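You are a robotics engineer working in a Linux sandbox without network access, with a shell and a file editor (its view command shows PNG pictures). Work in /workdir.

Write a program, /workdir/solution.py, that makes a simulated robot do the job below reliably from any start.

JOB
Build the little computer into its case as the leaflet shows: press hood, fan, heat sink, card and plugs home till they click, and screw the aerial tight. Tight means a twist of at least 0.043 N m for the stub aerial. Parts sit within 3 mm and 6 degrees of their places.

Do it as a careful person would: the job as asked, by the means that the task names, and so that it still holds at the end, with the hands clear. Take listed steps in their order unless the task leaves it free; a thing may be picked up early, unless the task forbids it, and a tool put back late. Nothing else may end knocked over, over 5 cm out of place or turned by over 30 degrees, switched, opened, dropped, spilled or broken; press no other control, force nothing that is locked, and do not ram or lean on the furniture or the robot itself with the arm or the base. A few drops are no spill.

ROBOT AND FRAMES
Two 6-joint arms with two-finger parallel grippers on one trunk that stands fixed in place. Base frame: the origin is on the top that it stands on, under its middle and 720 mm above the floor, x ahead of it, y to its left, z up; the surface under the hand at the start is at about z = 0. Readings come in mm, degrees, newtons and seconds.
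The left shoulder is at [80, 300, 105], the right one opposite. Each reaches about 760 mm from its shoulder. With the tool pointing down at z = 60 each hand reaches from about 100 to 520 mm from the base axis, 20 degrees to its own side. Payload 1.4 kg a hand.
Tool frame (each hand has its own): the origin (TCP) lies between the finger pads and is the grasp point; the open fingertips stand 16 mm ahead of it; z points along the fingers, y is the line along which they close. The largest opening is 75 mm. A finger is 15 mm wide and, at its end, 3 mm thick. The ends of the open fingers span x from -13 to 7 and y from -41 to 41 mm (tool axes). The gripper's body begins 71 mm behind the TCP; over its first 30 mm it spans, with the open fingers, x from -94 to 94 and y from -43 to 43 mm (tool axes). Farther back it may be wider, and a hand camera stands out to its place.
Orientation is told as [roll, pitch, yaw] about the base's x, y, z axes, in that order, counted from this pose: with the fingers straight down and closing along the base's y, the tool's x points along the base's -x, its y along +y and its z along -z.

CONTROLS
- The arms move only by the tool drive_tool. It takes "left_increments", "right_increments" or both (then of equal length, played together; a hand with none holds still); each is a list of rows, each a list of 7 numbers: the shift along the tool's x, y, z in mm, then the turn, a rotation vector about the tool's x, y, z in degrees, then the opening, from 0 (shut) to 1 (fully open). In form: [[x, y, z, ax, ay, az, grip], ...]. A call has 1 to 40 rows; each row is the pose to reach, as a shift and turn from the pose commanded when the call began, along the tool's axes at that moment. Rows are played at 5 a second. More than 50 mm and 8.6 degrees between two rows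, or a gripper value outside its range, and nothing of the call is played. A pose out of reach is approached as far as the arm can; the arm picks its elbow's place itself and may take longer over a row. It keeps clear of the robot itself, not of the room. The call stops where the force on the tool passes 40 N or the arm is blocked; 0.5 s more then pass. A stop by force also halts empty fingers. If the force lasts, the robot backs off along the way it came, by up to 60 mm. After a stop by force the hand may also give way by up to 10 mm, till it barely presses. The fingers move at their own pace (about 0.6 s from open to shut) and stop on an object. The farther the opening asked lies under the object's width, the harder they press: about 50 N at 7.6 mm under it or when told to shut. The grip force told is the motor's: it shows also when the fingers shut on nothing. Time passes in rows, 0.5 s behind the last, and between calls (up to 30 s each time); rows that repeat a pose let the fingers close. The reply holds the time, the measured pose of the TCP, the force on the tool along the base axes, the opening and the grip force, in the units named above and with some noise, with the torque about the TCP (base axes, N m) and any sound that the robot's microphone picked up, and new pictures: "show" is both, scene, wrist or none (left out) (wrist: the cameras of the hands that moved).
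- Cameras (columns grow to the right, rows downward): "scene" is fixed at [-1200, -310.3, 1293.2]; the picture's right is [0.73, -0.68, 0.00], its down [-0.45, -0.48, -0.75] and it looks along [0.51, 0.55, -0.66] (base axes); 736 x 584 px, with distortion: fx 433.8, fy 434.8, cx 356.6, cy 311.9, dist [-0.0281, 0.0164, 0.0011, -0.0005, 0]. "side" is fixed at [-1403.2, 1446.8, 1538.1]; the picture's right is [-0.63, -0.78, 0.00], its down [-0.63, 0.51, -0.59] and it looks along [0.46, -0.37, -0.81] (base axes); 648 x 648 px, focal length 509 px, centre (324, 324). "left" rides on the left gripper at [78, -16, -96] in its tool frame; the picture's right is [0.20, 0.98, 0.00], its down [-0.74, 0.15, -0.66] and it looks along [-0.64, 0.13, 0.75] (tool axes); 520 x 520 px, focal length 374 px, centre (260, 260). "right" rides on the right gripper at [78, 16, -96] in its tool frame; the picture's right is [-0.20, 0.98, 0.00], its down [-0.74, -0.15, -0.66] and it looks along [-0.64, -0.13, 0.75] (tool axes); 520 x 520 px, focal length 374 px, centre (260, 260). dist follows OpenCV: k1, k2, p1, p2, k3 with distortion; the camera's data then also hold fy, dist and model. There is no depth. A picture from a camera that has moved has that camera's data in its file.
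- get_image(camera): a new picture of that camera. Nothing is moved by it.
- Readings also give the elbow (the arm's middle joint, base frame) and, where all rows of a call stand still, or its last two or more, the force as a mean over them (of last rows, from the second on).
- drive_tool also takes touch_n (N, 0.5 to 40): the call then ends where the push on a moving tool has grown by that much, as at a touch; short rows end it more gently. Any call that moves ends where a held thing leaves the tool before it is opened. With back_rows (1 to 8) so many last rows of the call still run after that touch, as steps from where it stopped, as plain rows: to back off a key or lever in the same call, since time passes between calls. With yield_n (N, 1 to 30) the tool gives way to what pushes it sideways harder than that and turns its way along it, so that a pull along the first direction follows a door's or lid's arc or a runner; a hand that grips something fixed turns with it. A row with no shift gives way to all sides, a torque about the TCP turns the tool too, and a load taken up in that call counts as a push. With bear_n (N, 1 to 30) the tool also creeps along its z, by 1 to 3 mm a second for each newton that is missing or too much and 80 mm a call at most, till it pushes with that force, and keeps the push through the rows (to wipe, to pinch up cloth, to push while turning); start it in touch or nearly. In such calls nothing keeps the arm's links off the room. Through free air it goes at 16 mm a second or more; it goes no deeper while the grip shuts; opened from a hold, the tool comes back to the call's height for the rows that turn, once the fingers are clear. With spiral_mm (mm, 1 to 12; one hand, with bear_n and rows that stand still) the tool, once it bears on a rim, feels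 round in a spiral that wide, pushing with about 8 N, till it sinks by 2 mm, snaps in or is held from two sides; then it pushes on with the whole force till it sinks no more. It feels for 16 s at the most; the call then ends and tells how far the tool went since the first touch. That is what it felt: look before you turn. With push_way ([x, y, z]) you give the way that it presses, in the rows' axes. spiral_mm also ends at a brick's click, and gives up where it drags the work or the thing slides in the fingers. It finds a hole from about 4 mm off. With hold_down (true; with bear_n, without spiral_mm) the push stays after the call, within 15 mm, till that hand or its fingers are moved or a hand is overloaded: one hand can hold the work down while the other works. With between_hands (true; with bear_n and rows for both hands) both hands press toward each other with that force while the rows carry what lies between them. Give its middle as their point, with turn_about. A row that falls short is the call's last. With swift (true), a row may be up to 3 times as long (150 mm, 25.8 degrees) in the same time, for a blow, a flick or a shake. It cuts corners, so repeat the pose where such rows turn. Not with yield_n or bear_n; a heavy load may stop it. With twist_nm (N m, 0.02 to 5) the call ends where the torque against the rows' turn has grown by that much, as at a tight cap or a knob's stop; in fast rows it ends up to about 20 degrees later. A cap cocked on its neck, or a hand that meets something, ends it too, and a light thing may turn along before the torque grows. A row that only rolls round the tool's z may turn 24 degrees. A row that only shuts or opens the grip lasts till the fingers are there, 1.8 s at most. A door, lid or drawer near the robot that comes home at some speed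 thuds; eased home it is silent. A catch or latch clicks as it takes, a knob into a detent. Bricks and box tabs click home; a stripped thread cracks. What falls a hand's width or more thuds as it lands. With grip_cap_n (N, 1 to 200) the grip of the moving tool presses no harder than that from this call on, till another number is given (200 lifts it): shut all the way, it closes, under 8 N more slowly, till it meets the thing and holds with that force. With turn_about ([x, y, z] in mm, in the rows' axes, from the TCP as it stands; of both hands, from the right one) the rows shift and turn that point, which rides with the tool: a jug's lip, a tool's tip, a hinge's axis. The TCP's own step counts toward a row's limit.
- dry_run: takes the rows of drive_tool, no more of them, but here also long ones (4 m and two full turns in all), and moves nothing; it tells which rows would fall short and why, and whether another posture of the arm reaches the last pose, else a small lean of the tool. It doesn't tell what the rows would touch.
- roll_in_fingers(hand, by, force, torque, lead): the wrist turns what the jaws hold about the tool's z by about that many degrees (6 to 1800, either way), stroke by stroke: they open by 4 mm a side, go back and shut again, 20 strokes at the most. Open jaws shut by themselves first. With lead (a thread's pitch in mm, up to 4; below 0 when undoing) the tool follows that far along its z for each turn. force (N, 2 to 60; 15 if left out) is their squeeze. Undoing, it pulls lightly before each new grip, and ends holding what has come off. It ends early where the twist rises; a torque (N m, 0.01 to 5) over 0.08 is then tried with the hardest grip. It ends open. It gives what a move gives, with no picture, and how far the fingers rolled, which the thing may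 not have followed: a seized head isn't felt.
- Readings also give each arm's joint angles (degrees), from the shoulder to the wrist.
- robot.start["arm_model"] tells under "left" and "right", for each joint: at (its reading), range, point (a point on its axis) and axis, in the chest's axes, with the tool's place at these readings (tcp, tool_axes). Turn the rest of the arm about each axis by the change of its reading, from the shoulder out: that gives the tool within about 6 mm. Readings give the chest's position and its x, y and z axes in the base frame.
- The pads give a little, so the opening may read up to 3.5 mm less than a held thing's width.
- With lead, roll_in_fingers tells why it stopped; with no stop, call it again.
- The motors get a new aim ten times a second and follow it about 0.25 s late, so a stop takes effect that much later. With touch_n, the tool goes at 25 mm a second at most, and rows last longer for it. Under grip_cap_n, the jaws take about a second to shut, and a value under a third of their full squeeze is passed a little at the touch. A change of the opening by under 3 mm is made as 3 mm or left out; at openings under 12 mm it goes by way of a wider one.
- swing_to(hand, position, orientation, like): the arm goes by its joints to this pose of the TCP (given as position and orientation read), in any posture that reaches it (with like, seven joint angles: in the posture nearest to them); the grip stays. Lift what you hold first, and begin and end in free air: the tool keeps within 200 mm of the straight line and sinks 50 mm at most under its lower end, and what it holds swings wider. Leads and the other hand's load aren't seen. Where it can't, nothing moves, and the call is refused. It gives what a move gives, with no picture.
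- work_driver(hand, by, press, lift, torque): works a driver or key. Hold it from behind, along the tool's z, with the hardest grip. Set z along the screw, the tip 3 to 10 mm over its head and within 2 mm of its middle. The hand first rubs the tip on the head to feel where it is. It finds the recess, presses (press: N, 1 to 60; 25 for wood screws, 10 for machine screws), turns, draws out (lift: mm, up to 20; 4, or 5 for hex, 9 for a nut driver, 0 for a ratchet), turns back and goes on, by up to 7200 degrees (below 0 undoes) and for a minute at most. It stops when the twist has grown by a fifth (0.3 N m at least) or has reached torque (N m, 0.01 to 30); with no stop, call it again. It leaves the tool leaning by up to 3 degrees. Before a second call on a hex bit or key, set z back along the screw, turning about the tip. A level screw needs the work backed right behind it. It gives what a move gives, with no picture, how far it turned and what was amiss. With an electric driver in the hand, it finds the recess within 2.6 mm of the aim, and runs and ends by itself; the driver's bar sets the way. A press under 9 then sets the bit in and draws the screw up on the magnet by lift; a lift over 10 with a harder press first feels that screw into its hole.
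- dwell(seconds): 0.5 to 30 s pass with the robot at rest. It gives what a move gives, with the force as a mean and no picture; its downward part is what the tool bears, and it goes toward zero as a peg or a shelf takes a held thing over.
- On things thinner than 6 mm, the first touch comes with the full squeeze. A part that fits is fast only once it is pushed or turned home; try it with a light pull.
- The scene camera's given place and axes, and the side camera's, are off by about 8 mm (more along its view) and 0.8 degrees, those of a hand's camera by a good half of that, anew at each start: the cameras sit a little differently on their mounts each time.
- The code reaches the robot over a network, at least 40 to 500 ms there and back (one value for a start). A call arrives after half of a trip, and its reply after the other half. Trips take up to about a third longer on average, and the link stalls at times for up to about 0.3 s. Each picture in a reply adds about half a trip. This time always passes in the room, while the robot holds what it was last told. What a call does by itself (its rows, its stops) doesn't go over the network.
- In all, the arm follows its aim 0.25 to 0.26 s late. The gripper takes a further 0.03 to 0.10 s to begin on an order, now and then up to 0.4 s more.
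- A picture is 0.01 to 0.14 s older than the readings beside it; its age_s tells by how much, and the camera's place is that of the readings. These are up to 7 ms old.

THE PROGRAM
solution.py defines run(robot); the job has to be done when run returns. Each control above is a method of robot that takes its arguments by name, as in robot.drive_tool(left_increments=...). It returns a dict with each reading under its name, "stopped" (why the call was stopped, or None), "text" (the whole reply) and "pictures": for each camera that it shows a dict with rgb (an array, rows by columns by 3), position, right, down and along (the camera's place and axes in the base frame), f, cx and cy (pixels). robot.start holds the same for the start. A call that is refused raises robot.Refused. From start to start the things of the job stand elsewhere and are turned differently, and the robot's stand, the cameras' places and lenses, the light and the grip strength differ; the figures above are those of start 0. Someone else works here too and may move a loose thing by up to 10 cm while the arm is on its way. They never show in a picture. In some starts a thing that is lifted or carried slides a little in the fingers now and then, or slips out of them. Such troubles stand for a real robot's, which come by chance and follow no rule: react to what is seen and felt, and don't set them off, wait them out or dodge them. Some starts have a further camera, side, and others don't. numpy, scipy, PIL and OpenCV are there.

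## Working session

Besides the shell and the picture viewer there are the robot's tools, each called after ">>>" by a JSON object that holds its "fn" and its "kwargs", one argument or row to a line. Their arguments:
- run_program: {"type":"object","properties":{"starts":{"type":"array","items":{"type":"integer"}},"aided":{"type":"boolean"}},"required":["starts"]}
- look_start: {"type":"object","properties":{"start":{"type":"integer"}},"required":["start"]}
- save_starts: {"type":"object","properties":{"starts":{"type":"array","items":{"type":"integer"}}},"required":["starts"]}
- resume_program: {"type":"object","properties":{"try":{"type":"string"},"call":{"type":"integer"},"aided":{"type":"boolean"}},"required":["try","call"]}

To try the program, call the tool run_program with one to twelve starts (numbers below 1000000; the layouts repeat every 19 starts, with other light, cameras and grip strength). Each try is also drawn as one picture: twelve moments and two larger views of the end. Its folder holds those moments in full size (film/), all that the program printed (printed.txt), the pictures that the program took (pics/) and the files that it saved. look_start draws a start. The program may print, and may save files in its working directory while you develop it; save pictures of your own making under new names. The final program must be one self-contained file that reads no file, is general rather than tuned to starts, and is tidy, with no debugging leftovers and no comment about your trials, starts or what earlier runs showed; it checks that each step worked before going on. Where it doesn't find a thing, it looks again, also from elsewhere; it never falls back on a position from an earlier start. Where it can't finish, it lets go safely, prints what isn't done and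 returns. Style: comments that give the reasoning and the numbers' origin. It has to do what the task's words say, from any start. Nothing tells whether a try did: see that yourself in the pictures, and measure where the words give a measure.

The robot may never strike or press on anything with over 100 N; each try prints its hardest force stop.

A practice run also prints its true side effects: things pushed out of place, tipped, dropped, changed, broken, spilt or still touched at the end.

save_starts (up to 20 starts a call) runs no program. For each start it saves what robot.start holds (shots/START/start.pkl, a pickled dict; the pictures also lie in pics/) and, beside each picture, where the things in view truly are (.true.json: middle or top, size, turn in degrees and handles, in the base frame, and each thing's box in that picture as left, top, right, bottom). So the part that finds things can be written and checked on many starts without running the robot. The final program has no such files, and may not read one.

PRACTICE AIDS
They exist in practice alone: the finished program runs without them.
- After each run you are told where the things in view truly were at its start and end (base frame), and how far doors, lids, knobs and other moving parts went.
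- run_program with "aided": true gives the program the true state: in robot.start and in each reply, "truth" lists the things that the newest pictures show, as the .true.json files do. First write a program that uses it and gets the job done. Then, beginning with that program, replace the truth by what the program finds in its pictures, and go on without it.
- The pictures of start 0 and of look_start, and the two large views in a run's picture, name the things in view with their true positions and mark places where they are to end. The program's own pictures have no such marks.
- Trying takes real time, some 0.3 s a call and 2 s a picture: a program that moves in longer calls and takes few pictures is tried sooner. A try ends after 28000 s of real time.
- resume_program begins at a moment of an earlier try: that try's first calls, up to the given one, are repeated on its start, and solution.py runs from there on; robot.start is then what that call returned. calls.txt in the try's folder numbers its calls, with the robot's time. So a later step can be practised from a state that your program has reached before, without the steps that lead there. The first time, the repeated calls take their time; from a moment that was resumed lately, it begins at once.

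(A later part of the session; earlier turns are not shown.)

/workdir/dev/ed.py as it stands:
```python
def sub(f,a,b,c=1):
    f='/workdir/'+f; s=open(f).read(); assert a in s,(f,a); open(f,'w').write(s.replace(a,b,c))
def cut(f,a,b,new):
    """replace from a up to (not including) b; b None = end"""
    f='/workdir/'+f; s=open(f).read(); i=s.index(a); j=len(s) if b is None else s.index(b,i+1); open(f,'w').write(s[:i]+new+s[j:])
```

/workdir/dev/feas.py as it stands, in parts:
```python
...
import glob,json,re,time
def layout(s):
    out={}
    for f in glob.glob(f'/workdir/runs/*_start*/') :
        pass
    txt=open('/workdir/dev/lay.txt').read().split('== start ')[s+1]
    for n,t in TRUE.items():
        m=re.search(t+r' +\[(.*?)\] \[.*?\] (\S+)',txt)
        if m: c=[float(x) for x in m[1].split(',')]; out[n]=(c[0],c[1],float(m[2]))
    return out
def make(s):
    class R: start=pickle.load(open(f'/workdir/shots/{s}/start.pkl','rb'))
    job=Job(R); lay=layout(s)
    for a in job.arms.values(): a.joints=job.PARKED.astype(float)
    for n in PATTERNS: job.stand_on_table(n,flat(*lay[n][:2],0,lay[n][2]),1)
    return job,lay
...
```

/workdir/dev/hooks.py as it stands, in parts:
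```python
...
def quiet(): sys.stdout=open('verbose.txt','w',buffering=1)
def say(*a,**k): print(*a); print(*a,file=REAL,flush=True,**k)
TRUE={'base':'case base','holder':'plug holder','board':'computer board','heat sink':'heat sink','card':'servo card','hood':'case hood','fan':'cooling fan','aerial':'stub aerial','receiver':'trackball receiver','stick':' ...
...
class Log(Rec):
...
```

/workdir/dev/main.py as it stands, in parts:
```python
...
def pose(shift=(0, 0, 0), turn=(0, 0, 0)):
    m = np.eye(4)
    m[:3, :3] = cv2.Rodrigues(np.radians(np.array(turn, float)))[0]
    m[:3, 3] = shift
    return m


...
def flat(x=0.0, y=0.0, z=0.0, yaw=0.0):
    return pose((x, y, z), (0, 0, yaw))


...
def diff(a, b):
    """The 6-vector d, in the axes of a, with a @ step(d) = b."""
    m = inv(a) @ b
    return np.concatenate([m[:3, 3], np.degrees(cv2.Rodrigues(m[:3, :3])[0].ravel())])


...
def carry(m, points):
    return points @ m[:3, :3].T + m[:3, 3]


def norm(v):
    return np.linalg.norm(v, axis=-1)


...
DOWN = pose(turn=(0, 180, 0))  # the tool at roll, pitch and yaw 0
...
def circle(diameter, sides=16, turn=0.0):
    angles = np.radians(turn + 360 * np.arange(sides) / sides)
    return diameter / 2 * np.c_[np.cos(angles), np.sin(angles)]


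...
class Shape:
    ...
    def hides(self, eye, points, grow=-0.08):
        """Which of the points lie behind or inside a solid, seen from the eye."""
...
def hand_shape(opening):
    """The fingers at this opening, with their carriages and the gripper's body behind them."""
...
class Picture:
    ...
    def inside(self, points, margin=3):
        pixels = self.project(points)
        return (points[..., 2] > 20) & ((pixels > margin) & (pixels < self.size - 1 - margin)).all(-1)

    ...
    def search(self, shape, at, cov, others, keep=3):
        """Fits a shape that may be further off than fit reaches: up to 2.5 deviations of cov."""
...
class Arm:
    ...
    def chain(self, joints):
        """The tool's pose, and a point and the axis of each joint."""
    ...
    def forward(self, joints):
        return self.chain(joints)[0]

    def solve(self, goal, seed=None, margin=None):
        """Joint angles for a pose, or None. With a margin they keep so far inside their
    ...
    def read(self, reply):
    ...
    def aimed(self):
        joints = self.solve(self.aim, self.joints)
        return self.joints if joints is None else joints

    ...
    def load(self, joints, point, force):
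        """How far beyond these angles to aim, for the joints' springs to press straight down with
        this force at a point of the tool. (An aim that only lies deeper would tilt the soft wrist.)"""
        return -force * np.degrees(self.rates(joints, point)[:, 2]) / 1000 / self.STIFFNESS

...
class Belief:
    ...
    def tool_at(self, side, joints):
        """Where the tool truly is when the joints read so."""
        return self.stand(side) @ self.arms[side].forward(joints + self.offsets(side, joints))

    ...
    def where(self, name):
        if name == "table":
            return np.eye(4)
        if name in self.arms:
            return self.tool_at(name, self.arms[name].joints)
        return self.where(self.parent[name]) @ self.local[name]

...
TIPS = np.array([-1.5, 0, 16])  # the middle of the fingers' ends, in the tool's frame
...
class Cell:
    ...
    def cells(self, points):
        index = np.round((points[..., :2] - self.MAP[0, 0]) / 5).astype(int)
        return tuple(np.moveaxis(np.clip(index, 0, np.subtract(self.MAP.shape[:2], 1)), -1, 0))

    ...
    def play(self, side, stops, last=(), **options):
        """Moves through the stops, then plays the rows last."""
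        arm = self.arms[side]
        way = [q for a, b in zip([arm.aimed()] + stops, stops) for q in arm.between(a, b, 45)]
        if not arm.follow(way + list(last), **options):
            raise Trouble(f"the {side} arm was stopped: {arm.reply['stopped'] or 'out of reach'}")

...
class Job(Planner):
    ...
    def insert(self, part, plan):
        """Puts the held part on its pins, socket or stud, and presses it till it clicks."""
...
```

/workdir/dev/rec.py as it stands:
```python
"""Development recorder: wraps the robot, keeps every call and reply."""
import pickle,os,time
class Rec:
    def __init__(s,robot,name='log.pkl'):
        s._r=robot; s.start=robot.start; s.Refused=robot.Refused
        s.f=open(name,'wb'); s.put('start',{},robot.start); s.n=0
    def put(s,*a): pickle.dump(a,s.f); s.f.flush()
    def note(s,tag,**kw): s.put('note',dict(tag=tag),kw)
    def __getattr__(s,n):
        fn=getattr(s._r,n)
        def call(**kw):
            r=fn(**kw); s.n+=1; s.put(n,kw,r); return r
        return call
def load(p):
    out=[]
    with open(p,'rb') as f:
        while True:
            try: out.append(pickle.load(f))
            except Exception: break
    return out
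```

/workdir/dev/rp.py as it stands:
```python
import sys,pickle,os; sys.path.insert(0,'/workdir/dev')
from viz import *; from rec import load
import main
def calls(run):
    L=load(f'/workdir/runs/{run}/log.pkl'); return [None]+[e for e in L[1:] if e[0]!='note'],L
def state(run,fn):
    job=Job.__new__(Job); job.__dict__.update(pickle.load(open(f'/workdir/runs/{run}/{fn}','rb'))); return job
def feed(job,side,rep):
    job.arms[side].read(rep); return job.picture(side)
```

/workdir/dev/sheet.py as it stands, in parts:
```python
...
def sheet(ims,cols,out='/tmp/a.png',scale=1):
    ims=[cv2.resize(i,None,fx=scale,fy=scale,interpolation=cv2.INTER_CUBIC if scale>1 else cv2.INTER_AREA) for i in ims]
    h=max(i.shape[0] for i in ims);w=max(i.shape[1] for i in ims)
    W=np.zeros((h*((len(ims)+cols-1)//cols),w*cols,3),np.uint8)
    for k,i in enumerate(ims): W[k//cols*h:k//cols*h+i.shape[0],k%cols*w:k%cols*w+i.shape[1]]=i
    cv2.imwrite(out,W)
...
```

View /tmp/a.png

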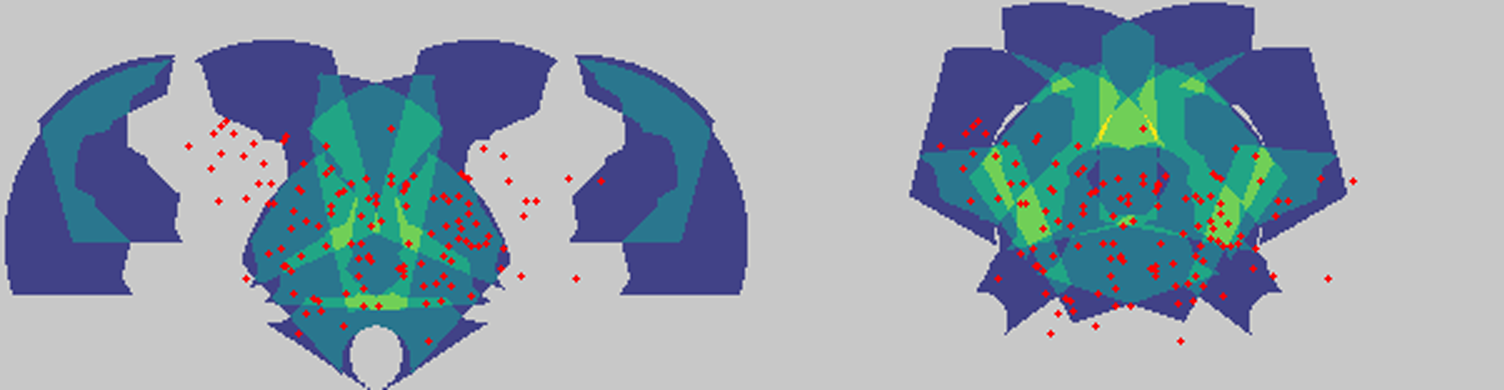

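```bash
cd /workdir/dev; cp ../runs/019_start*/survey.pkl /tmp/ 2>/dev/null; for s in 41 43 47 49 52 53; do cp ../runs/019_start$s/survey.pkl surveys/019_start$s.pkl; done
cat > _e.py <<'E'
from ed import *
cut('dev/feas.py','def layout','def make','''EXTRA={3:41,5:43,9:47,11:49,14:52,15:53}
def layout(s):
    out={}
    txt=open('/workdir/dev/lay.txt').read().split('== start ')[s+1]
    for n,t in TRUE.items():
        m=re.search(t+r' +\\[(.*?)\\] \\[.*?\\] (\\S+)',txt)
        if m: c=[float(x) for x in m[1].split(',')]; out[n]=(c[0],c[1],float(m[2]))
    if s in EXTRA:
        T=pickle.load(open(f'/workdir/dev/surveys/019_start{EXTRA[s]}.pkl','rb'))['truth']
        for n,t in TRUE.items(): out[n]=(*T[t]['centre'][:2],T[t]['yaw'])
    if s==8: out['card']=(147,115,-137)
    return out
''')
E
python _e.py; cat > _t.py <<'E'
from feas import *
job,lay=make(0); B=job.belief
for a in job.arms.values(): a.joints=job.PARKED.astype(float)
M=job.MAP[::3,::3]
G=np.dstack([M,np.full(M.shape[:2],10.)])
pics={s:Picture(job.robot.start['pictures'][s]) for s in job.arms}
P=np.array([p[:2] for s in range(19) for n,p in layout(s).items() if n in PATTERNS])
d=norm(M[:,:,None]-P).min(-1); W=np.where(d<40,1,np.where(d<110,.4,0))*(M[...,0]>-30)
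W*= (norm(M)>60)&(norm(np.abs(M)-(60,300))>60)
def cover(side,q):
    tool=B.tool_at(side,q); mount=B.local[side+' eye']; eye=tool@mount; pic=pics[side]
    seen=carry(inv(eye),G); v=pic.inside(seen,30)&(W>0)
    d=G-eye[:3,3]; v&=(np.degrees(np.arctan2(norm(d[...,:2]),-d[...,2]))<40)
    v[v]=~hand_shape(0).hides(mount[:3,3],carry(inv(tool),G[v]),8)
    v[v]=~TRUNK.hides(eye[:3,3],G[v])
    return v
def ok(q):
    tool,pts,_=job.arms['right'].chain(q); p=carry(tool,hand_shape(0).sparse); eye=tool@B.local['right eye']
    return max(np.abs(p[:,1]).max(),np.abs(pts[:,1]).max()+45)<445 and p[:,2].min()>200 and 335<eye[2,3]<410 and eye[2,2]<-.85 and p[:,1].max()<30 and gap(hand_shape(0),tool,TRUNK,np.eye(4),30)>=30 and p[:,0].max()<480
C=[]
for j1,(a,b,c),j5,j6 in itertools.product(range(-15,76,15),[(-20,105,75),(-20,105,85),(-30,110,80),(-30,110,60),(-10,100,75),(-10,100,55),(-20,110,50),(-20,110,35),(0,90,75)],(50,65,90,115,130),(-90,-45,0,45,90)):
    q=np.array([j1,a,b,c,j5,j6],float)
    if ok(q): C.append((q,cover('right',q)*1+cover('left',q)*1))
print(len(C))
def val(t): return (W*np.array([0,1,1.45,1.6,1.65])[np.minimum(t,4)]).sum()
def pick(n,base):
    S=[]
    for it in range(4*n):
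        if len(S)==n: S.pop(0)
        t=base+sum([C[i][1] for i in S],np.zeros(W.shape,int))
        S.append(max((i for i in range(len(C)) if i not in used),key=lambda i:val(t+C[i][1])))
    return S
ims=[]; used=[]
for n in (6,5):
  S=pick(n,0); used+=S; tot=sum(C[i][1] for i in S); print(sorted([C[i][0].astype(int).tolist() for i in S],key=lambda q:(q[5],q[0])),(W*(tot>0)).sum()/W.sum(),(W*(tot>1)).sum()/W.sum())
  im=cv2.applyColorMap(np.uint8(np.clip(tot*50,0,255)),cv2.COLORMAP_VIRIDIS); im[tot==0]=200; im[W==0]=255
  im=cv2.resize(im,None,fx=3,fy=3,interpolation=0)
  for p in P: cv2.circle(im,[int(c)+1 for c in job.cells(np.array(p[:2]))[::-1]],1,(0,0,255),-1)
  ims.append(im[::-1,::-1][20:-25,30:-30].copy())
sheet(ims,2,scale=2.5)
E
python _t.py
```

```text
117
[[15, -20, 105, 85, 115, -90], [45, -20, 105, 85, 130, -90], [75, -20, 105, 85, 130, -90], [-15, -20, 105, 85, 65, 90], [0, -20, 105, 85, 50, 90], [45, -10, 100, 75, 50, 90]] 0.8874759152215801 0.8074502247912653
[[30, -20, 105, 85, 130, -90], [60, -20, 105, 85, 130, -90], [-15, -20, 105, 85, 50, 90], [30, 0, 90, 75, 50, 90], [45, -20, 105, 75, 50, 90]] 0.8733461785484908 0.6154142581888247
```

View /tmp/a.png

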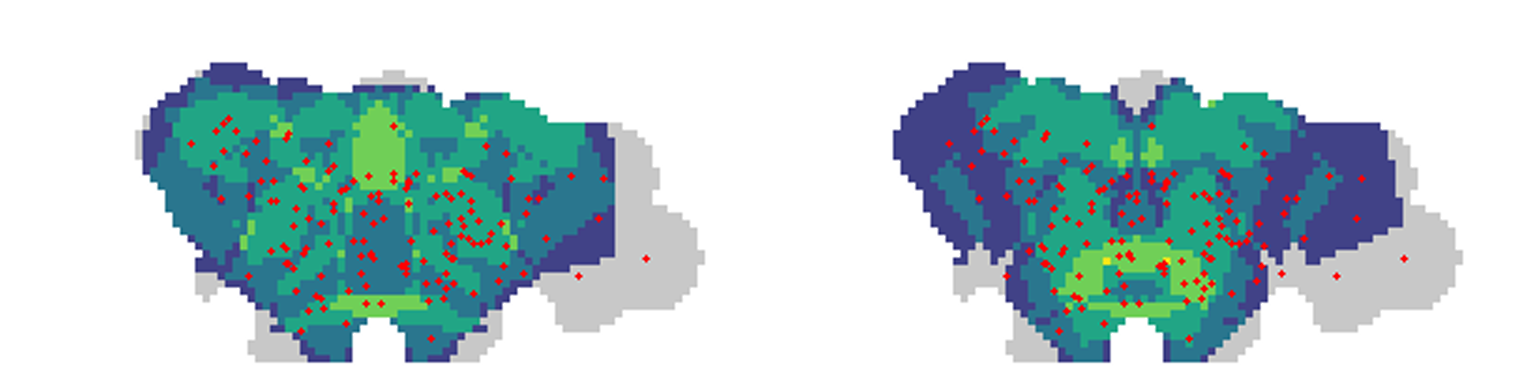

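```bash
cd /workdir/dev; python - <<'E'
s=open('_t.py').read()
s=s.replace("if n in PATTERNS])\nd=","if n in PATTERNS and not(s in(5,15) and p[1]<-300)])\nd=")
s=s.replace("(50,65,90,115,130),(-90,-45,0,45,90)","(50,60,70,80,110,120,130,140),(-110,-90,-70,70,90,110)").replace("eye[2,2]<-.85","eye[2,2]<-.8")
s=s.replace("[(-20,105,75),(-20,105,85),(-30,110,80),(-30,110,60),(-10,100,75),(-10,100,55),(-20,110,50),(-20,110,35),(0,90,75)]","[(-20,105,75),(-20,105,82),(-30,112,82),(-10,100,80),(0,90,75)]")
open('_t.py','w').write(s)
E
python _t.py
```

```text
416
[[30, -30, 112, 82, 110, -110], [60, -20, 105, 82, 130, -110], [-15, -20, 105, 82, 70, 90], [0, -20, 105, 82, 50, 90], [45, -20, 105, 75, 50, 90], [-15, -20, 105, 82, 70, 110]] 0.9580573951434879 0.9116997792494481
[[30, -20, 105, 82, 110, -110], [-15, -30, 112, 82, 70, 110], [-15, -20, 105, 75, 70, 110], [0, -20, 105, 75, 50, 110], [30, -20, 105, 75, 50, 110]] 0.9562913907284768 0.7923473142016189
```

View /tmp/a.png

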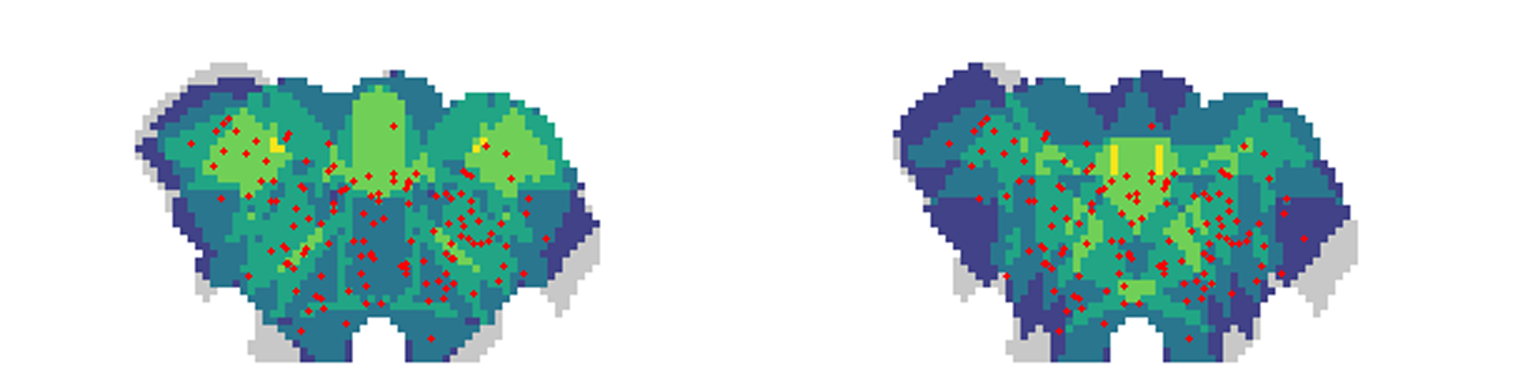

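```bash
cd /workdir; cat > solution.py <<'E'
import sys; sys.path.insert(0,'/workdir/dev')
from hooks import *
def run(robot):
    quiet(); robot=Log(robot); job=Job(robot); arm=job.arms['right']; out=[]
    job.play('right',[np.array([0,10,100,70,90,0.])]*3)
    for bearing,r,yaw,lean in itertools.product((0,),(85,100,115,135),range(0,360,30),(0,20,-20,35,-35)):
        tips=flat(60,-300,0,bearing)@flat(r,0,12,yaw); tool=tips@DOWN@pose(turn=(0,lean,0))@pose(-TIPS)
        q=arm.solve(tool)
        if q is None or abs(q[5])>118 or abs(q[3])>88 or q[1]<-88 or q[2]>175: continue
        q0=arm.aimed(); way=[q0+(q-q0)*np.array([1,f,f,1,1,1]) for f in (0,.3,.6,.8,.9,1)]
        rows=[diff(arm.aim,arm.forward(j)).tolist()+[.25] for j in way]
        try: t=robot._r.dry_run(right_increments=rows)['text']
        except robot.Refused as e: t='REF '+str(e)
        out.append((r,yaw,lean,q,tool,t))
    pickle.dump(out,open('probe.pkl','wb')); say(len(out)); say(out[0][-1][:600]); say(out[-1][-1][:600])
E
```

```text
(no output)
```

>>> {"fn": "run_program", "kwargs": {
  "starts": [50]
}}

```text
start 50: the program ran to its end; ended at 14 s after 173 calls; force stops 0; side effects: none; picture: runs/020_start50/film.png
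truly, at the start (base frame, mm): case base middle [183.0, 33.0, 12.0], turned 178.0 degrees; computer board middle [34.0, 153.0, 9.0], turned 120.0 degrees; heat sink middle [334.0, 50.0, 9.0], turned -85.0 degrees; servo card middle [149.0, -291.0, 13.0], turned 51.0 degrees; case hood middle [326.0, 154.0, 22.0], turned -93.0 degrees; cooling fan middle [128.0, -94.0, 8.0], turned 126.0 degrees; stub aerial middle [291.0, -216.0, 58.0], turned -95.0 degrees; trackball receiver middle [251.0, -210.0, 37.0], turned -95.0 degrees; memory stick middle [256.0, -155.0, 41.0], turned -95.0 degrees; plug holder middle [273.0, -184.0, 11.0], turned -95.0 degrees; trackball ball middle [219.0, -317.0, 25.0], turned -13.0 degrees; small dish middle [219.0, -317.0, 11.0], turned -115.0 degrees; wrist rest middle [257.0, 430.0, 12.0], turned 0.0 degrees; leaflet middle [512.0, -95.0, 118.0], turned -86.0 degrees; small dish middle [182.0, 345.0, 11.0], turned -90.0 degrees; key cap middle [297.0, 520.0, 8.0], turned -90.0 degrees
truly, at the end (base frame, mm): case base middle [183.0, 33.0, 12.0], turned 178.0 degrees; computer board middle [34.0, 153.0, 9.0], turned 120.0 degrees; heat sink middle [334.0, 50.0, 9.0], turned -85.0 degrees; servo card middle [149.0, -291.0, 13.0], turned 51.0 degrees; case hood middle [326.0, 154.0, 22.0], turned -93.0 degrees; cooling fan middle [128.0, -94.0, 8.0], turned 126.0 degrees; stub aerial middle [291.0, -216.0, 58.0], turned -95.0 degrees; trackball receiver middle [251.0, -210.0, 37.0], turned -95.0 degrees; memory stick middle [256.0, -155.0, 41.0], turned -95.0 degrees; trackball ball middle [219.0, -317.0, 25.0], turned -13.0 degrees; small dish middle [219.0, -317.0, 11.0], turned -115.0 degrees; plug holder middle [273.0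, -184.0, 11.0], turned -95.0 degrees; wrist rest middle [257.0, 430.0, 12.0], turned 0.0 degrees; small dish middle [182.0, 345.0, 11.0], turned -90.0 degrees; leaflet middle [512.0, -95.0, 118.0], turned -86.0 degrees; key cap middle [297.0, 520.0, 8.0], turned -90.0 degrees
172
right hand would fall short: row 4, 5, 6 (row 4: the arm would meet the robot's body; short by 33.0 mm and 1.0 degrees; no clear posture reaches the last pose from here; it does with the tool turned by [-21.0, 21.0, 0.0] degrees about the base axes)
right hand would fall short: row 6 (row 6: the arm would meet the robot's body; short by 11.0 mm and 0.0 degrees; no clear posture reaches the last pose from here; it does with the tool turned by [-2.0, 14.0, -6.0] degrees about the base axes)
```

```bash
cd /workdir/dev; cat > _t.py <<'E'
from rp import *
import re
out=pickle.load(open('../runs/020_start50/probe.pkl','rb'))
for r,yaw,lean,q,tool,t in out:
    p=carry(tool,hand_shape(19).sparse); rr=norm(p[:,:2]-(60,-300))
    m=re.search(r'short by (\S+) mm',t); 
    if r<135 or m: print(r,yaw,lean,q.round().astype(int).tolist(),'OK' if not m else 'short '+m[1]+('' if 'body' in t else t[40:100]), 'rmin',[int(rr[(p[:,2]>a)&(p[:,2]<=a+40)].min(initial=999)) for a in (20,60,100,140,180)])
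E
python _t.py | head -170
```

```text
85 0 0 [0, -31, 149, 62, 90, 0] short 33.0 rmin [78, 67, 14, 14, 67]
85 0 20 [0, -5, 140, 65, 90, 0] short 18.0 rmin [82, 92, 21, 39, 137]
85 0 -20 [0, -62, 157, 65, 90, 0] short 10.0 rmin [61, 2, 19, 50, 2]
85 0 35 [0, 12, 132, 70, 90, 0] OK rmin [85, 110, 67, 54, 84]
85 0 -35 [0, -87, 160, 72, 90, 0] short 24.0 rmin [14, 18, 50, 47, 50]
85 30 0 [10, -32, 150, 63, 90, -20] short 25.0 rmin [68, 56, 7, 7, 56]
85 30 20 [16, -7, 141, 65, 95, -13] short 21.0 rmin [76, 81, 13, 16, 116]
85 30 -20 [-10, -58, 156, 66, 77, -38] short 22.0 rmin [51, 15, 11, 7, 7]
85 30 35 [19, 11, 134, 69, 96, -9] short 9.0 rmin [79, 99, 47, 44, 71]
85 30 -35 [-55, -62, 159, 79, 55, -84] short 37.0 rmin [19, 7, 12, 38, 7]
85 60 0 [19, -36, 151, 65, 90, -41] short 17.0 rmin [60, 36, 34, 34, 34]
85 60 20 [33, -12, 145, 65, 99, -26] short 8.0 rmin [71, 57, 38, 38, 88]
85 60 -20 [-15, -50, 155, 70, 71, -74] short 18.0 rmin [49, 24, 25, 33, 23]
85 60 35 [38, 6, 139, 67, 102, -18] short 21.0 rmin [73, 73, 41, 40, 55]
85 60 -35 [-50, -41, 155, 79, 57, -114] short 18.0 rmin [28, 26, 28, 46, 25]
85 90 0 [27, -42, 153, 68, 90, -63] short 5.0 rmin [61, 37, 37, 39, 35]
85 90 20 [50, -21, 151, 66, 103, -38] short 19.0 rmin [61, 38, 38, 45, 55]
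85 90 -20 [-15, -42, 152, 75, 71, -106] short 25.0 rmin [62, 37, 37, 52, 42]
85 90 35 [59, -1, 147, 65, 107, -27] short 30.0 rmin [62, 45, 50, 50, 50]
85 120 0 [30, -49, 155, 74, 90, -90] short 17.0 rmin [60, 26, 26, 55, 23]
85 120 20 [69, -34, 157, 70, 105, -49] short 21.0 rmin [40, 26, 27, 23, 23]
85 120 35 [83, -12, 156, 66, 110, -32] short 35.0 rmin [28, 26, 23, 35, 54]
85 150 20 [94, -51, 162, 81, 106, -54] short 55.0 rmin [5, 5, 46, 32, 7]
85 150 35 [117, -25, 163, 72, 108, -28] short 96.0 rmin [5, 5, 10, 7, 24]
85 210 20 [-94, -51, 162, 81, 74, 54] short 58.0 rmin [5, 5, 46, 32, 7]
85 210 35 [-117, -25, 163, 72, 72, 28] short 41.0 rmin [5, 5, 10, 7, 24]
85 240 0 [-30, -49, 155, 74, 90, 90] short 17.0 rmin [62, 26, 26, 55, 23]
85 240 20 [-69, -34, 157, 70, 75, 49] short 23.0 rmin [42, 26, 27, 23, 23]
85 240 35 [-83, -12, 156, 66, 70, 32] short 34.0 rmin [28, 26, 23, 35, 53]
85 270 0 [-27, -41, 153, 68, 90, 63] short 8.0 rmin [61, 37, 37, 39, 35]
85 270 20 [-50, -21, 151, 66, 77, 38] short 19.0 rmin [61, 38, 38, 45, 55]
85 270 -20 [15, -42, 152, 75, 109, 106] short 25.0 rmin [62, 37, 37, 52, 42]
85 270 35 [-59, -1, 147, 65, 73, 26] short 26.0 rmin [62, 45, 50, 50, 50]
85 300 0 [-19, -36, 151, 65, 90, 41] short 14.0 rmin [60, 36, 34, 34, 34]
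85 300 20 [-33, -12, 145, 65, 81, 25] OK rmin [71, 57, 38, 38, 88]
85 300 -20 [15, -50, 155, 70, 109, 74] short 17.0 rmin [49, 24, 25, 33, 23]
85 300 35 [-38, 6, 139, 67, 78, 18] OK rmin [73, 73, 41, 41, 55]
85 300 -35 [50, -41, 155, 79, 123, 114] short 19.0 rmin [28, 26, 27, 46, 25]
85 330 0 [-10, -32, 150, 63, 90, 20] short 3.0 rmin [68, 56, 7, 7, 56]
85 330 20 [-16, -7, 141, 65, 85, 13] OK rmin [76, 81, 14, 16, 116]
85 330 -20 [10, -58, 156, 66, 103, 38] short 18.0 rmin [51, 15, 11, 7, 7]
85 330 35 [-19, 11, 134, 69, 84, 9] OK rmin [79, 99, 46, 44, 71]
85 330 -35 [55, -62, 159, 79, 125, 84] short 36.0 rmin [19, 7, 12, 38, 7]
100 0 0 [0, -27, 147, 60, 90, 0] short 18.0 rmin [93, 82, 1, 1, 82]
100 0 20 [0, -2, 137, 65, 90, 0] short 20.0 rmin [97, 107, 36, 54, 151]
100 0 -20 [0, -56, 156, 60, 90, 0] short 48.0 rmin [75, 13, 4, 54, 13]
100 0 35 [0, 15, 129, 71, 90, 0] OK rmin [100, 125, 80, 69, 99]
100 0 -35 [0, -82, 161, 66, 90, 0] short 22.0 rmin [1, 29, 50, 32, 50]
100 30 0 [9, -28, 148, 60, 90, -21] short 13.0 rmin [83, 69, 15, 15, 69]
100 30 20 [15, -4, 138, 65, 95, -14] short 4.0 rmin [91, 94, 28, 31, 129]
100 30 -20 [-8, -53, 156, 62, 78, -36] short 15.0 rmin [65, 15, 17, 8, 0]
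100 30 35 [18, 13, 131, 70, 97, -10] OK rmin [94, 112, 62, 58, 85]
100 30 -35 [-41, -62, 159, 71, 57, -68] short 15.0 rmin [20, 5, 0, 24, 0]
100 60 0 [17, -31, 149, 62, 90, -43] short 25.0 rmin [75, 50, 48, 48, 48]
100 60 20 [30, -9, 143, 64, 100, -28] OK rmin [85, 70, 51, 51, 99]
100 60 -20 [-12, -46, 154, 66, 71, -71] short 3.0 rmin [64, 36, 36, 40, 36]
100 60 35 [35, 8, 137, 67, 104, -21] OK rmin [88, 85, 56, 55, 69]
100 60 -35 [-43, -39, 155, 74, 56, -106] short 3.0 rmin [39, 39, 43, 59, 39]
100 90 0 [23, -37, 152, 65, 90, -67] short 12.0 rmin [76, 52, 52, 52, 50]
100 90 20 [46, -18, 149, 64, 104, -43] short 29.0 rmin [76, 53, 52, 57, 65]
100 90 -20 [-13, -37, 151, 71, 71, -103] short 12.0 rmin [77, 52, 52, 63, 55]
100 90 35 [54, 0, 146, 64, 110, -30] short 10.0 rmin [75, 58, 65, 65, 65]
100 120 0 [25, -44, 154, 70, 90, -95] short 5.0 rmin [73, 39, 39, 56, 36]
100 120 20 [61, -33, 156, 67, 107, -57] short 31.0 rmin [45, 39, 42, 37, 36]
100 120 35 [76, -13, 156, 64, 114, -38] short 13.0 rmin [39, 39, 36, 41, 59]
100 150 20 [78, -53, 162, 78, 109, -71] short 47.0 rmin [3, 3, 44, 45, 0]
100 150 35 [107, -29, 165, 71, 113, -38] short 72.0 rmin [2, 2, 20, 0, 9]
100 210 20 [-78, -53, 162, 78, 71, 71] short 47.0 rmin [2, 2, 44, 45, 0]
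100 210 35 [-107, -29, 165, 71, 67, 38] short 6.0 rmin [2, 2, 20, 0, 9]
100 240 0 [-25, -44, 154, 70, 90, 95] short 6.0 rmin [75, 39, 39, 56, 36]
100 240 20 [-61, -33, 156, 67, 73, 57] short 3.0 rmin [47, 39, 42, 37, 36]
100 240 35 [-76, -13, 156, 64, 67, 38] short 9.0 rmin [39, 39, 36, 41, 59]
100 270 0 [-23, -37, 152, 65, 90, 67] short 14.0 rmin [76, 52, 52, 52, 50]
100 270 20 [-46, -18, 149, 64, 76, 42] short 3.0 rmin [76, 53, 52, 57, 65]
100 270 -20 [13, -37, 151, 71, 110, 103] short 10.0 rmin [77, 52, 52, 63, 55]
100 270 35 [-54, 0, 146, 64, 71, 30] short 11.0 rmin [75, 58, 65, 65, 65]
100 300 0 [-17, -31, 149, 62, 90, 43] short 21.0 rmin [75, 50, 48, 48, 48]
100 300 20 [-30, -9, 143, 64, 80, 28] OK rmin [85, 70, 51, 51, 99]
100 300 -20 [12, -46, 154, 66, 109, 71] short 23.0 rmin [64, 36, 36, 40, 36]
100 300 35 [-35, 8, 137, 67, 76, 20] OK rmin [88, 85, 56, 55, 69]
100 300 -35 [43, -39, 155, 74, 124, 106] short 3.0 rmin [39, 39, 42, 59, 38]
100 330 0 [-9, -28, 148, 60, 90, 21] OK rmin [83, 69, 15, 15, 69]
100 330 20 [-15, -4, 138, 65, 85, 14] OK rmin [91, 94, 28, 31, 129]
100 330 -20 [8, -53, 156, 62, 102, 36] short 25.0 rmin [65, 15, 17, 8, 0]
100 330 35 [-18, 13, 131, 70, 83, 10] OK rmin [94, 112, 61, 58, 85]
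100 330 -35 [41, -62, 159, 71, 123, 68] short 12.0 rmin [20, 5, 0, 24, 0]
115 0 0 [0, -23, 145, 58, 90, 0] short 5.0 rmin [108, 97, 15, 15, 97]
115 0 20 [0, 1, 133, 65, 90, 0] OK rmin [112, 122, 51, 66, 165]
115 0 -20 [0, -51, 156, 55, 90, 0] short 40.0 rmin [90, 9, 10, 61, 28]
115 0 35 [0, 18, 125, 72, 90, 0] OK rmin [115, 140, 94, 84, 114]
115 0 -35 [0, -76, 162, 60, 90, 0] short 16.0 rmin [15, 14, 50, 17, 50]
115 30 0 [8, -24, 146, 58, 90, -22] short 22.0 rmin [98, 82, 22, 22, 82]
115 30 20 [14, 0, 135, 64, 95, -15] short 9.0 rmin [106, 108, 43, 46, 142]
115 30 -20 [-7, -48, 155, 57, 78, -35] short 5.0 rmin [80, 22, 22, 22, 14]
115 30 35 [16, 16, 127, 71, 98, -11] OK rmin [108, 126, 76, 73, 99]
115 30 -35 [-33, -60, 159, 63, 59, -58] short 22.0 rmin [22, 19, 7, 14, 7]
115 60 0 [15, -27, 147, 60, 90, -45] short 7.0 rmin [90, 65, 63, 63, 63]
115 60 20 [28, -6, 140, 63, 100, -30] OK rmin [100, 83, 64, 64, 112]
115 60 -20 [-11, -41, 152, 62, 71, -69] short 8.0 rmin [79, 50, 49, 50, 49]
115 60 35 [33, 11, 134, 67, 105, -23] OK rmin [103, 98, 71, 70, 84]
115 60 -35 [-37, -37, 154, 68, 55, -99] short 13.0 rmin [52, 51, 56, 73, 50]
115 90 0 [20, -33, 150, 63, 90, -70] short 18.0 rmin [90, 67, 67, 67, 65]
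115 90 20 [42, -16, 147, 62, 105, -47] short 10.0 rmin [91, 67, 67, 71, 77]
115 90 -20 [-11, -33, 149, 68, 70, -102] short 21.0 rmin [91, 67, 67, 75, 69]
115 90 35 [50, 1, 144, 63, 111, -34] OK rmin [86, 72, 77, 80, 80]
115 120 0 [21, -40, 153, 67, 90, -99] short 17.0 rmin [86, 52, 52, 60, 49]
115 120 20 [54, -31, 156, 64, 108, -64] short 12.0 rmin [54, 52, 57, 52, 49]
115 120 35 [69, -13, 155, 61, 116, -45] short 31.0 rmin [52, 52, 49, 50, 63]
115 150 20 [63, -54, 162, 73, 110, -87] short 41.0 rmin [10, 10, 32, 43, 7]
115 150 35 [95, -33, 165, 70, 118, -50] short 36.0 rmin [10, 14, 33, 9, 7]
115 210 20 [-63, -54, 162, 73, 70, 87] short 41.0 rmin [10, 10, 32, 42, 7]
115 210 35 [-95, -33, 165, 69, 62, 50] short 37.0 rmin [10, 15, 33, 9, 7]
115 240 0 [-22, -40, 153, 67, 90, 98] short 17.0 rmin [88, 52, 52, 60, 49]
115 240 20 [-54, -31, 155, 64, 72, 64] short 12.0 rmin [55, 52, 57, 52, 49]
115 240 35 [-70, -13, 155, 61, 64, 45] short 24.0 rmin [52, 52, 49, 50, 63]
115 270 0 [-20, -33, 150, 63, 90, 70] short 21.0 rmin [90, 67, 67, 67, 65]
115 270 20 [-42, -16, 147, 62, 75, 46] short 12.0 rmin [91, 67, 67, 71, 77]
115 270 -20 [11, -33, 149, 68, 110, 102] short 19.0 rmin [91, 67, 67, 75, 69]
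115 270 35 [-51, 1, 144, 63, 69, 34] OK rmin [86, 72, 77, 80, 80]
115 300 0 [-15, -27, 147, 60, 90, 45] short 4.0 rmin [90, 65, 63, 63, 63]
115 300 20 [-28, -6, 140, 63, 80, 30] OK rmin [100, 83, 64, 64, 112]
115 300 -20 [11, -41, 152, 62, 109, 69] short 7.0 rmin [79, 50, 49, 50, 49]
115 300 35 [-33, 11, 134, 67, 75, 22] OK rmin [103, 98, 71, 70, 84]
115 300 -35 [37, -37, 154, 68, 125, 99] short 13.0 rmin [52, 51, 56, 73, 49]
115 330 0 [-8, -24, 146, 58, 90, 22] OK rmin [98, 82, 22, 22, 82]
115 330 20 [-14, 0, 135, 64, 85, 15] OK rmin [106, 107, 43, 46, 142]
115 330 -20 [7, -48, 155, 57, 102, 35] short 11.0 rmin [80, 22, 22, 22, 14]
115 330 35 [-17, 16, 127, 71, 82, 11] OK rmin [108, 126, 75, 73, 99]
115 330 -35 [33, -60, 159, 63, 121, 58] short 12.0 rmin [22, 19, 7, 14, 7]
135 0 0 [0, -17, 142, 56, 90, 0] short 9.0 rmin [128, 117, 35, 35, 117]
135 0 -20 [0, -44, 154, 50, 90, 0] short 23.0 rmin [110, 11, 6, 75, 48]
135 0 -35 [0, -68, 162, 51, 90, 0] short 49.0 rmin [2, 5, 56, 2, 52]
135 30 0 [7, -18, 142, 56, 90, -23] short 24.0 rmin [118, 101, 36, 36, 100]
135 30 -20 [-6, -41, 153, 52, 79, -34] short 16.0 rmin [100, 32, 32, 42, 34]
135 30 -35 [-25, -55, 159, 54, 62, -50] short 14.0 rmin [32, 32, 19, 17, 17]
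135 60 -35 [-31, -33, 152, 62, 55, -91] short 5.0 rmin [70, 66, 68, 80, 66]
135 120 0 [18, -34, 150, 63, 90, -102] short 20.0 rmin [105, 69, 69, 71, 66]
135 120 20 [47, -28, 154, 60, 109, -72] short 24.0 rmin [69, 69, 77, 71, 66]
135 120 35 [62, -12, 154, 58, 119, -53] short 4.0 rmin [69, 69, 66, 66, 72]
135 150 20 [48, -52, 161, 66, 110, -103] short 28.0 rmin [20, 17, 22, 31, 17]
135 150 35 [79, -38, 166, 65, 123, -68] short 18.0 rmin [20, 34, 53, 17, 17]
135 210 20 [-48, -52, 161, 66, 70, 103] short 28.0 rmin [20, 17, 22, 29, 17]
135 210 35 [-79, -38, 166, 64, 57, 68] short 19.0 rmin [20, 35, 53, 18, 17]
135 240 0 [-18, -34, 150, 63, 90, 102] short 18.0 rmin [107, 69, 69, 71, 66]
135 240 20 [-47, -28, 154, 60, 71, 72] short 24.0 rmin [69, 69, 77, 71, 66]
135 240 35 [-62, -12, 154, 58, 61, 53] short 28.0 rmin [69, 69, 66, 66, 72]
135 300 -35 [31, -34, 152, 62, 125, 91] short 8.0 rmin [70, 66, 68, 80, 66]
135 330 -35 [25, -56, 159, 54, 118, 49] short 11.0 rmin [32, 32, 19, 17, 17]
```

```bash
cd /workdir/dev; cat > _t.py <<'E'
from feas import *
from scipy.optimize import differential_evolution
job,lay=make(12); arm=job.arms['right']
out=pickle.load(open('../runs/020_start50/probe.pkl','rb'))
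q0=np.array([0,10,100,70,90,0.]); D=[]
for r,yaw,lean,q,tool,t in out:
    m=re.search(r'row (\d): the arm would meet',t); first=int(m[1])-1 if m else 9
    for i,f in enumerate((0,.3,.6,.8,.9,1)):
        if i>first: break
        if i<first and i<min(first,6)-1: continue
        j=q0+(q-q0)*np.array([1,f,f,1,1,1]); T,pts,_=arm.chain(j); D.append((T,pts,i==first,j))
print(len(D),sum(d[2] for d in D))
def seg(P,a,b):
    t=np.clip(((P-a)*(b-a)).sum(-1)/((b-a)**2).sum(-1),0,1); return norm(P-a-t[...,None]*(b-a))
T=np.array([d[0] for d in D]); pts=np.array([d[1] for d in D]); bad=np.array([d[2] for d in D])
def feats(x):
    h,cx,cy,cz,bx,by,bz=x[:7]
    loc=np.array([[cx,cy,cz],[bx,by,bz],[bx,-by,bz],[-44,0,-150]])
    P=np.einsum('nij,kj->nki',T[:,:3,:3],loc)+T[:,None,:3,3]
    a=seg(P,np.array([60,-300,0.]),np.array([60,-300,h])); b=seg(P,pts[:,1:2],pts[:,2:3])
    return a,b
def score(x):
    a,b=feats(x); rc,rb,rw,du=x[7:]
    return np.minimum((a-(rc,rb,rb,rw)).min(1),(b-(rc,rb,rb,rw)+du).min(1))
def loss(x): s=score(x); return np.log1p(np.exp(np.where(bad,s,-s)/2)).sum()
r=differential_evolution(loss,[(40,140),(40,100),(-30,40),(-130,-70),(-100,10),(0,70),(-110,-40),(40,110),(30,110),(40,120),(-20,50)],seed=1,maxiter=150,popsize=15,tol=1e-4)
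s=score(r.x); print(r.x.round(),r.fun,'false ok',np.sort(s[bad&(s>0)]).round(),'false bad',np.sort(s[~bad&(s<0)]).round())
E
python _t.py
```

```text
292 122
[  42.   84.   20. -130.   -5.   52.  -60.   53.   50.  119.  -12.] 160.12543265570048 false ok [  0.   1.   1.   2.   3.   3.   5.   7.   8.  11.  11.  88. 104.] false bad [-8. -4. -4. -3. -3. -3. -2. -1. -1. -1. -0. -0. -0. -0.]
```

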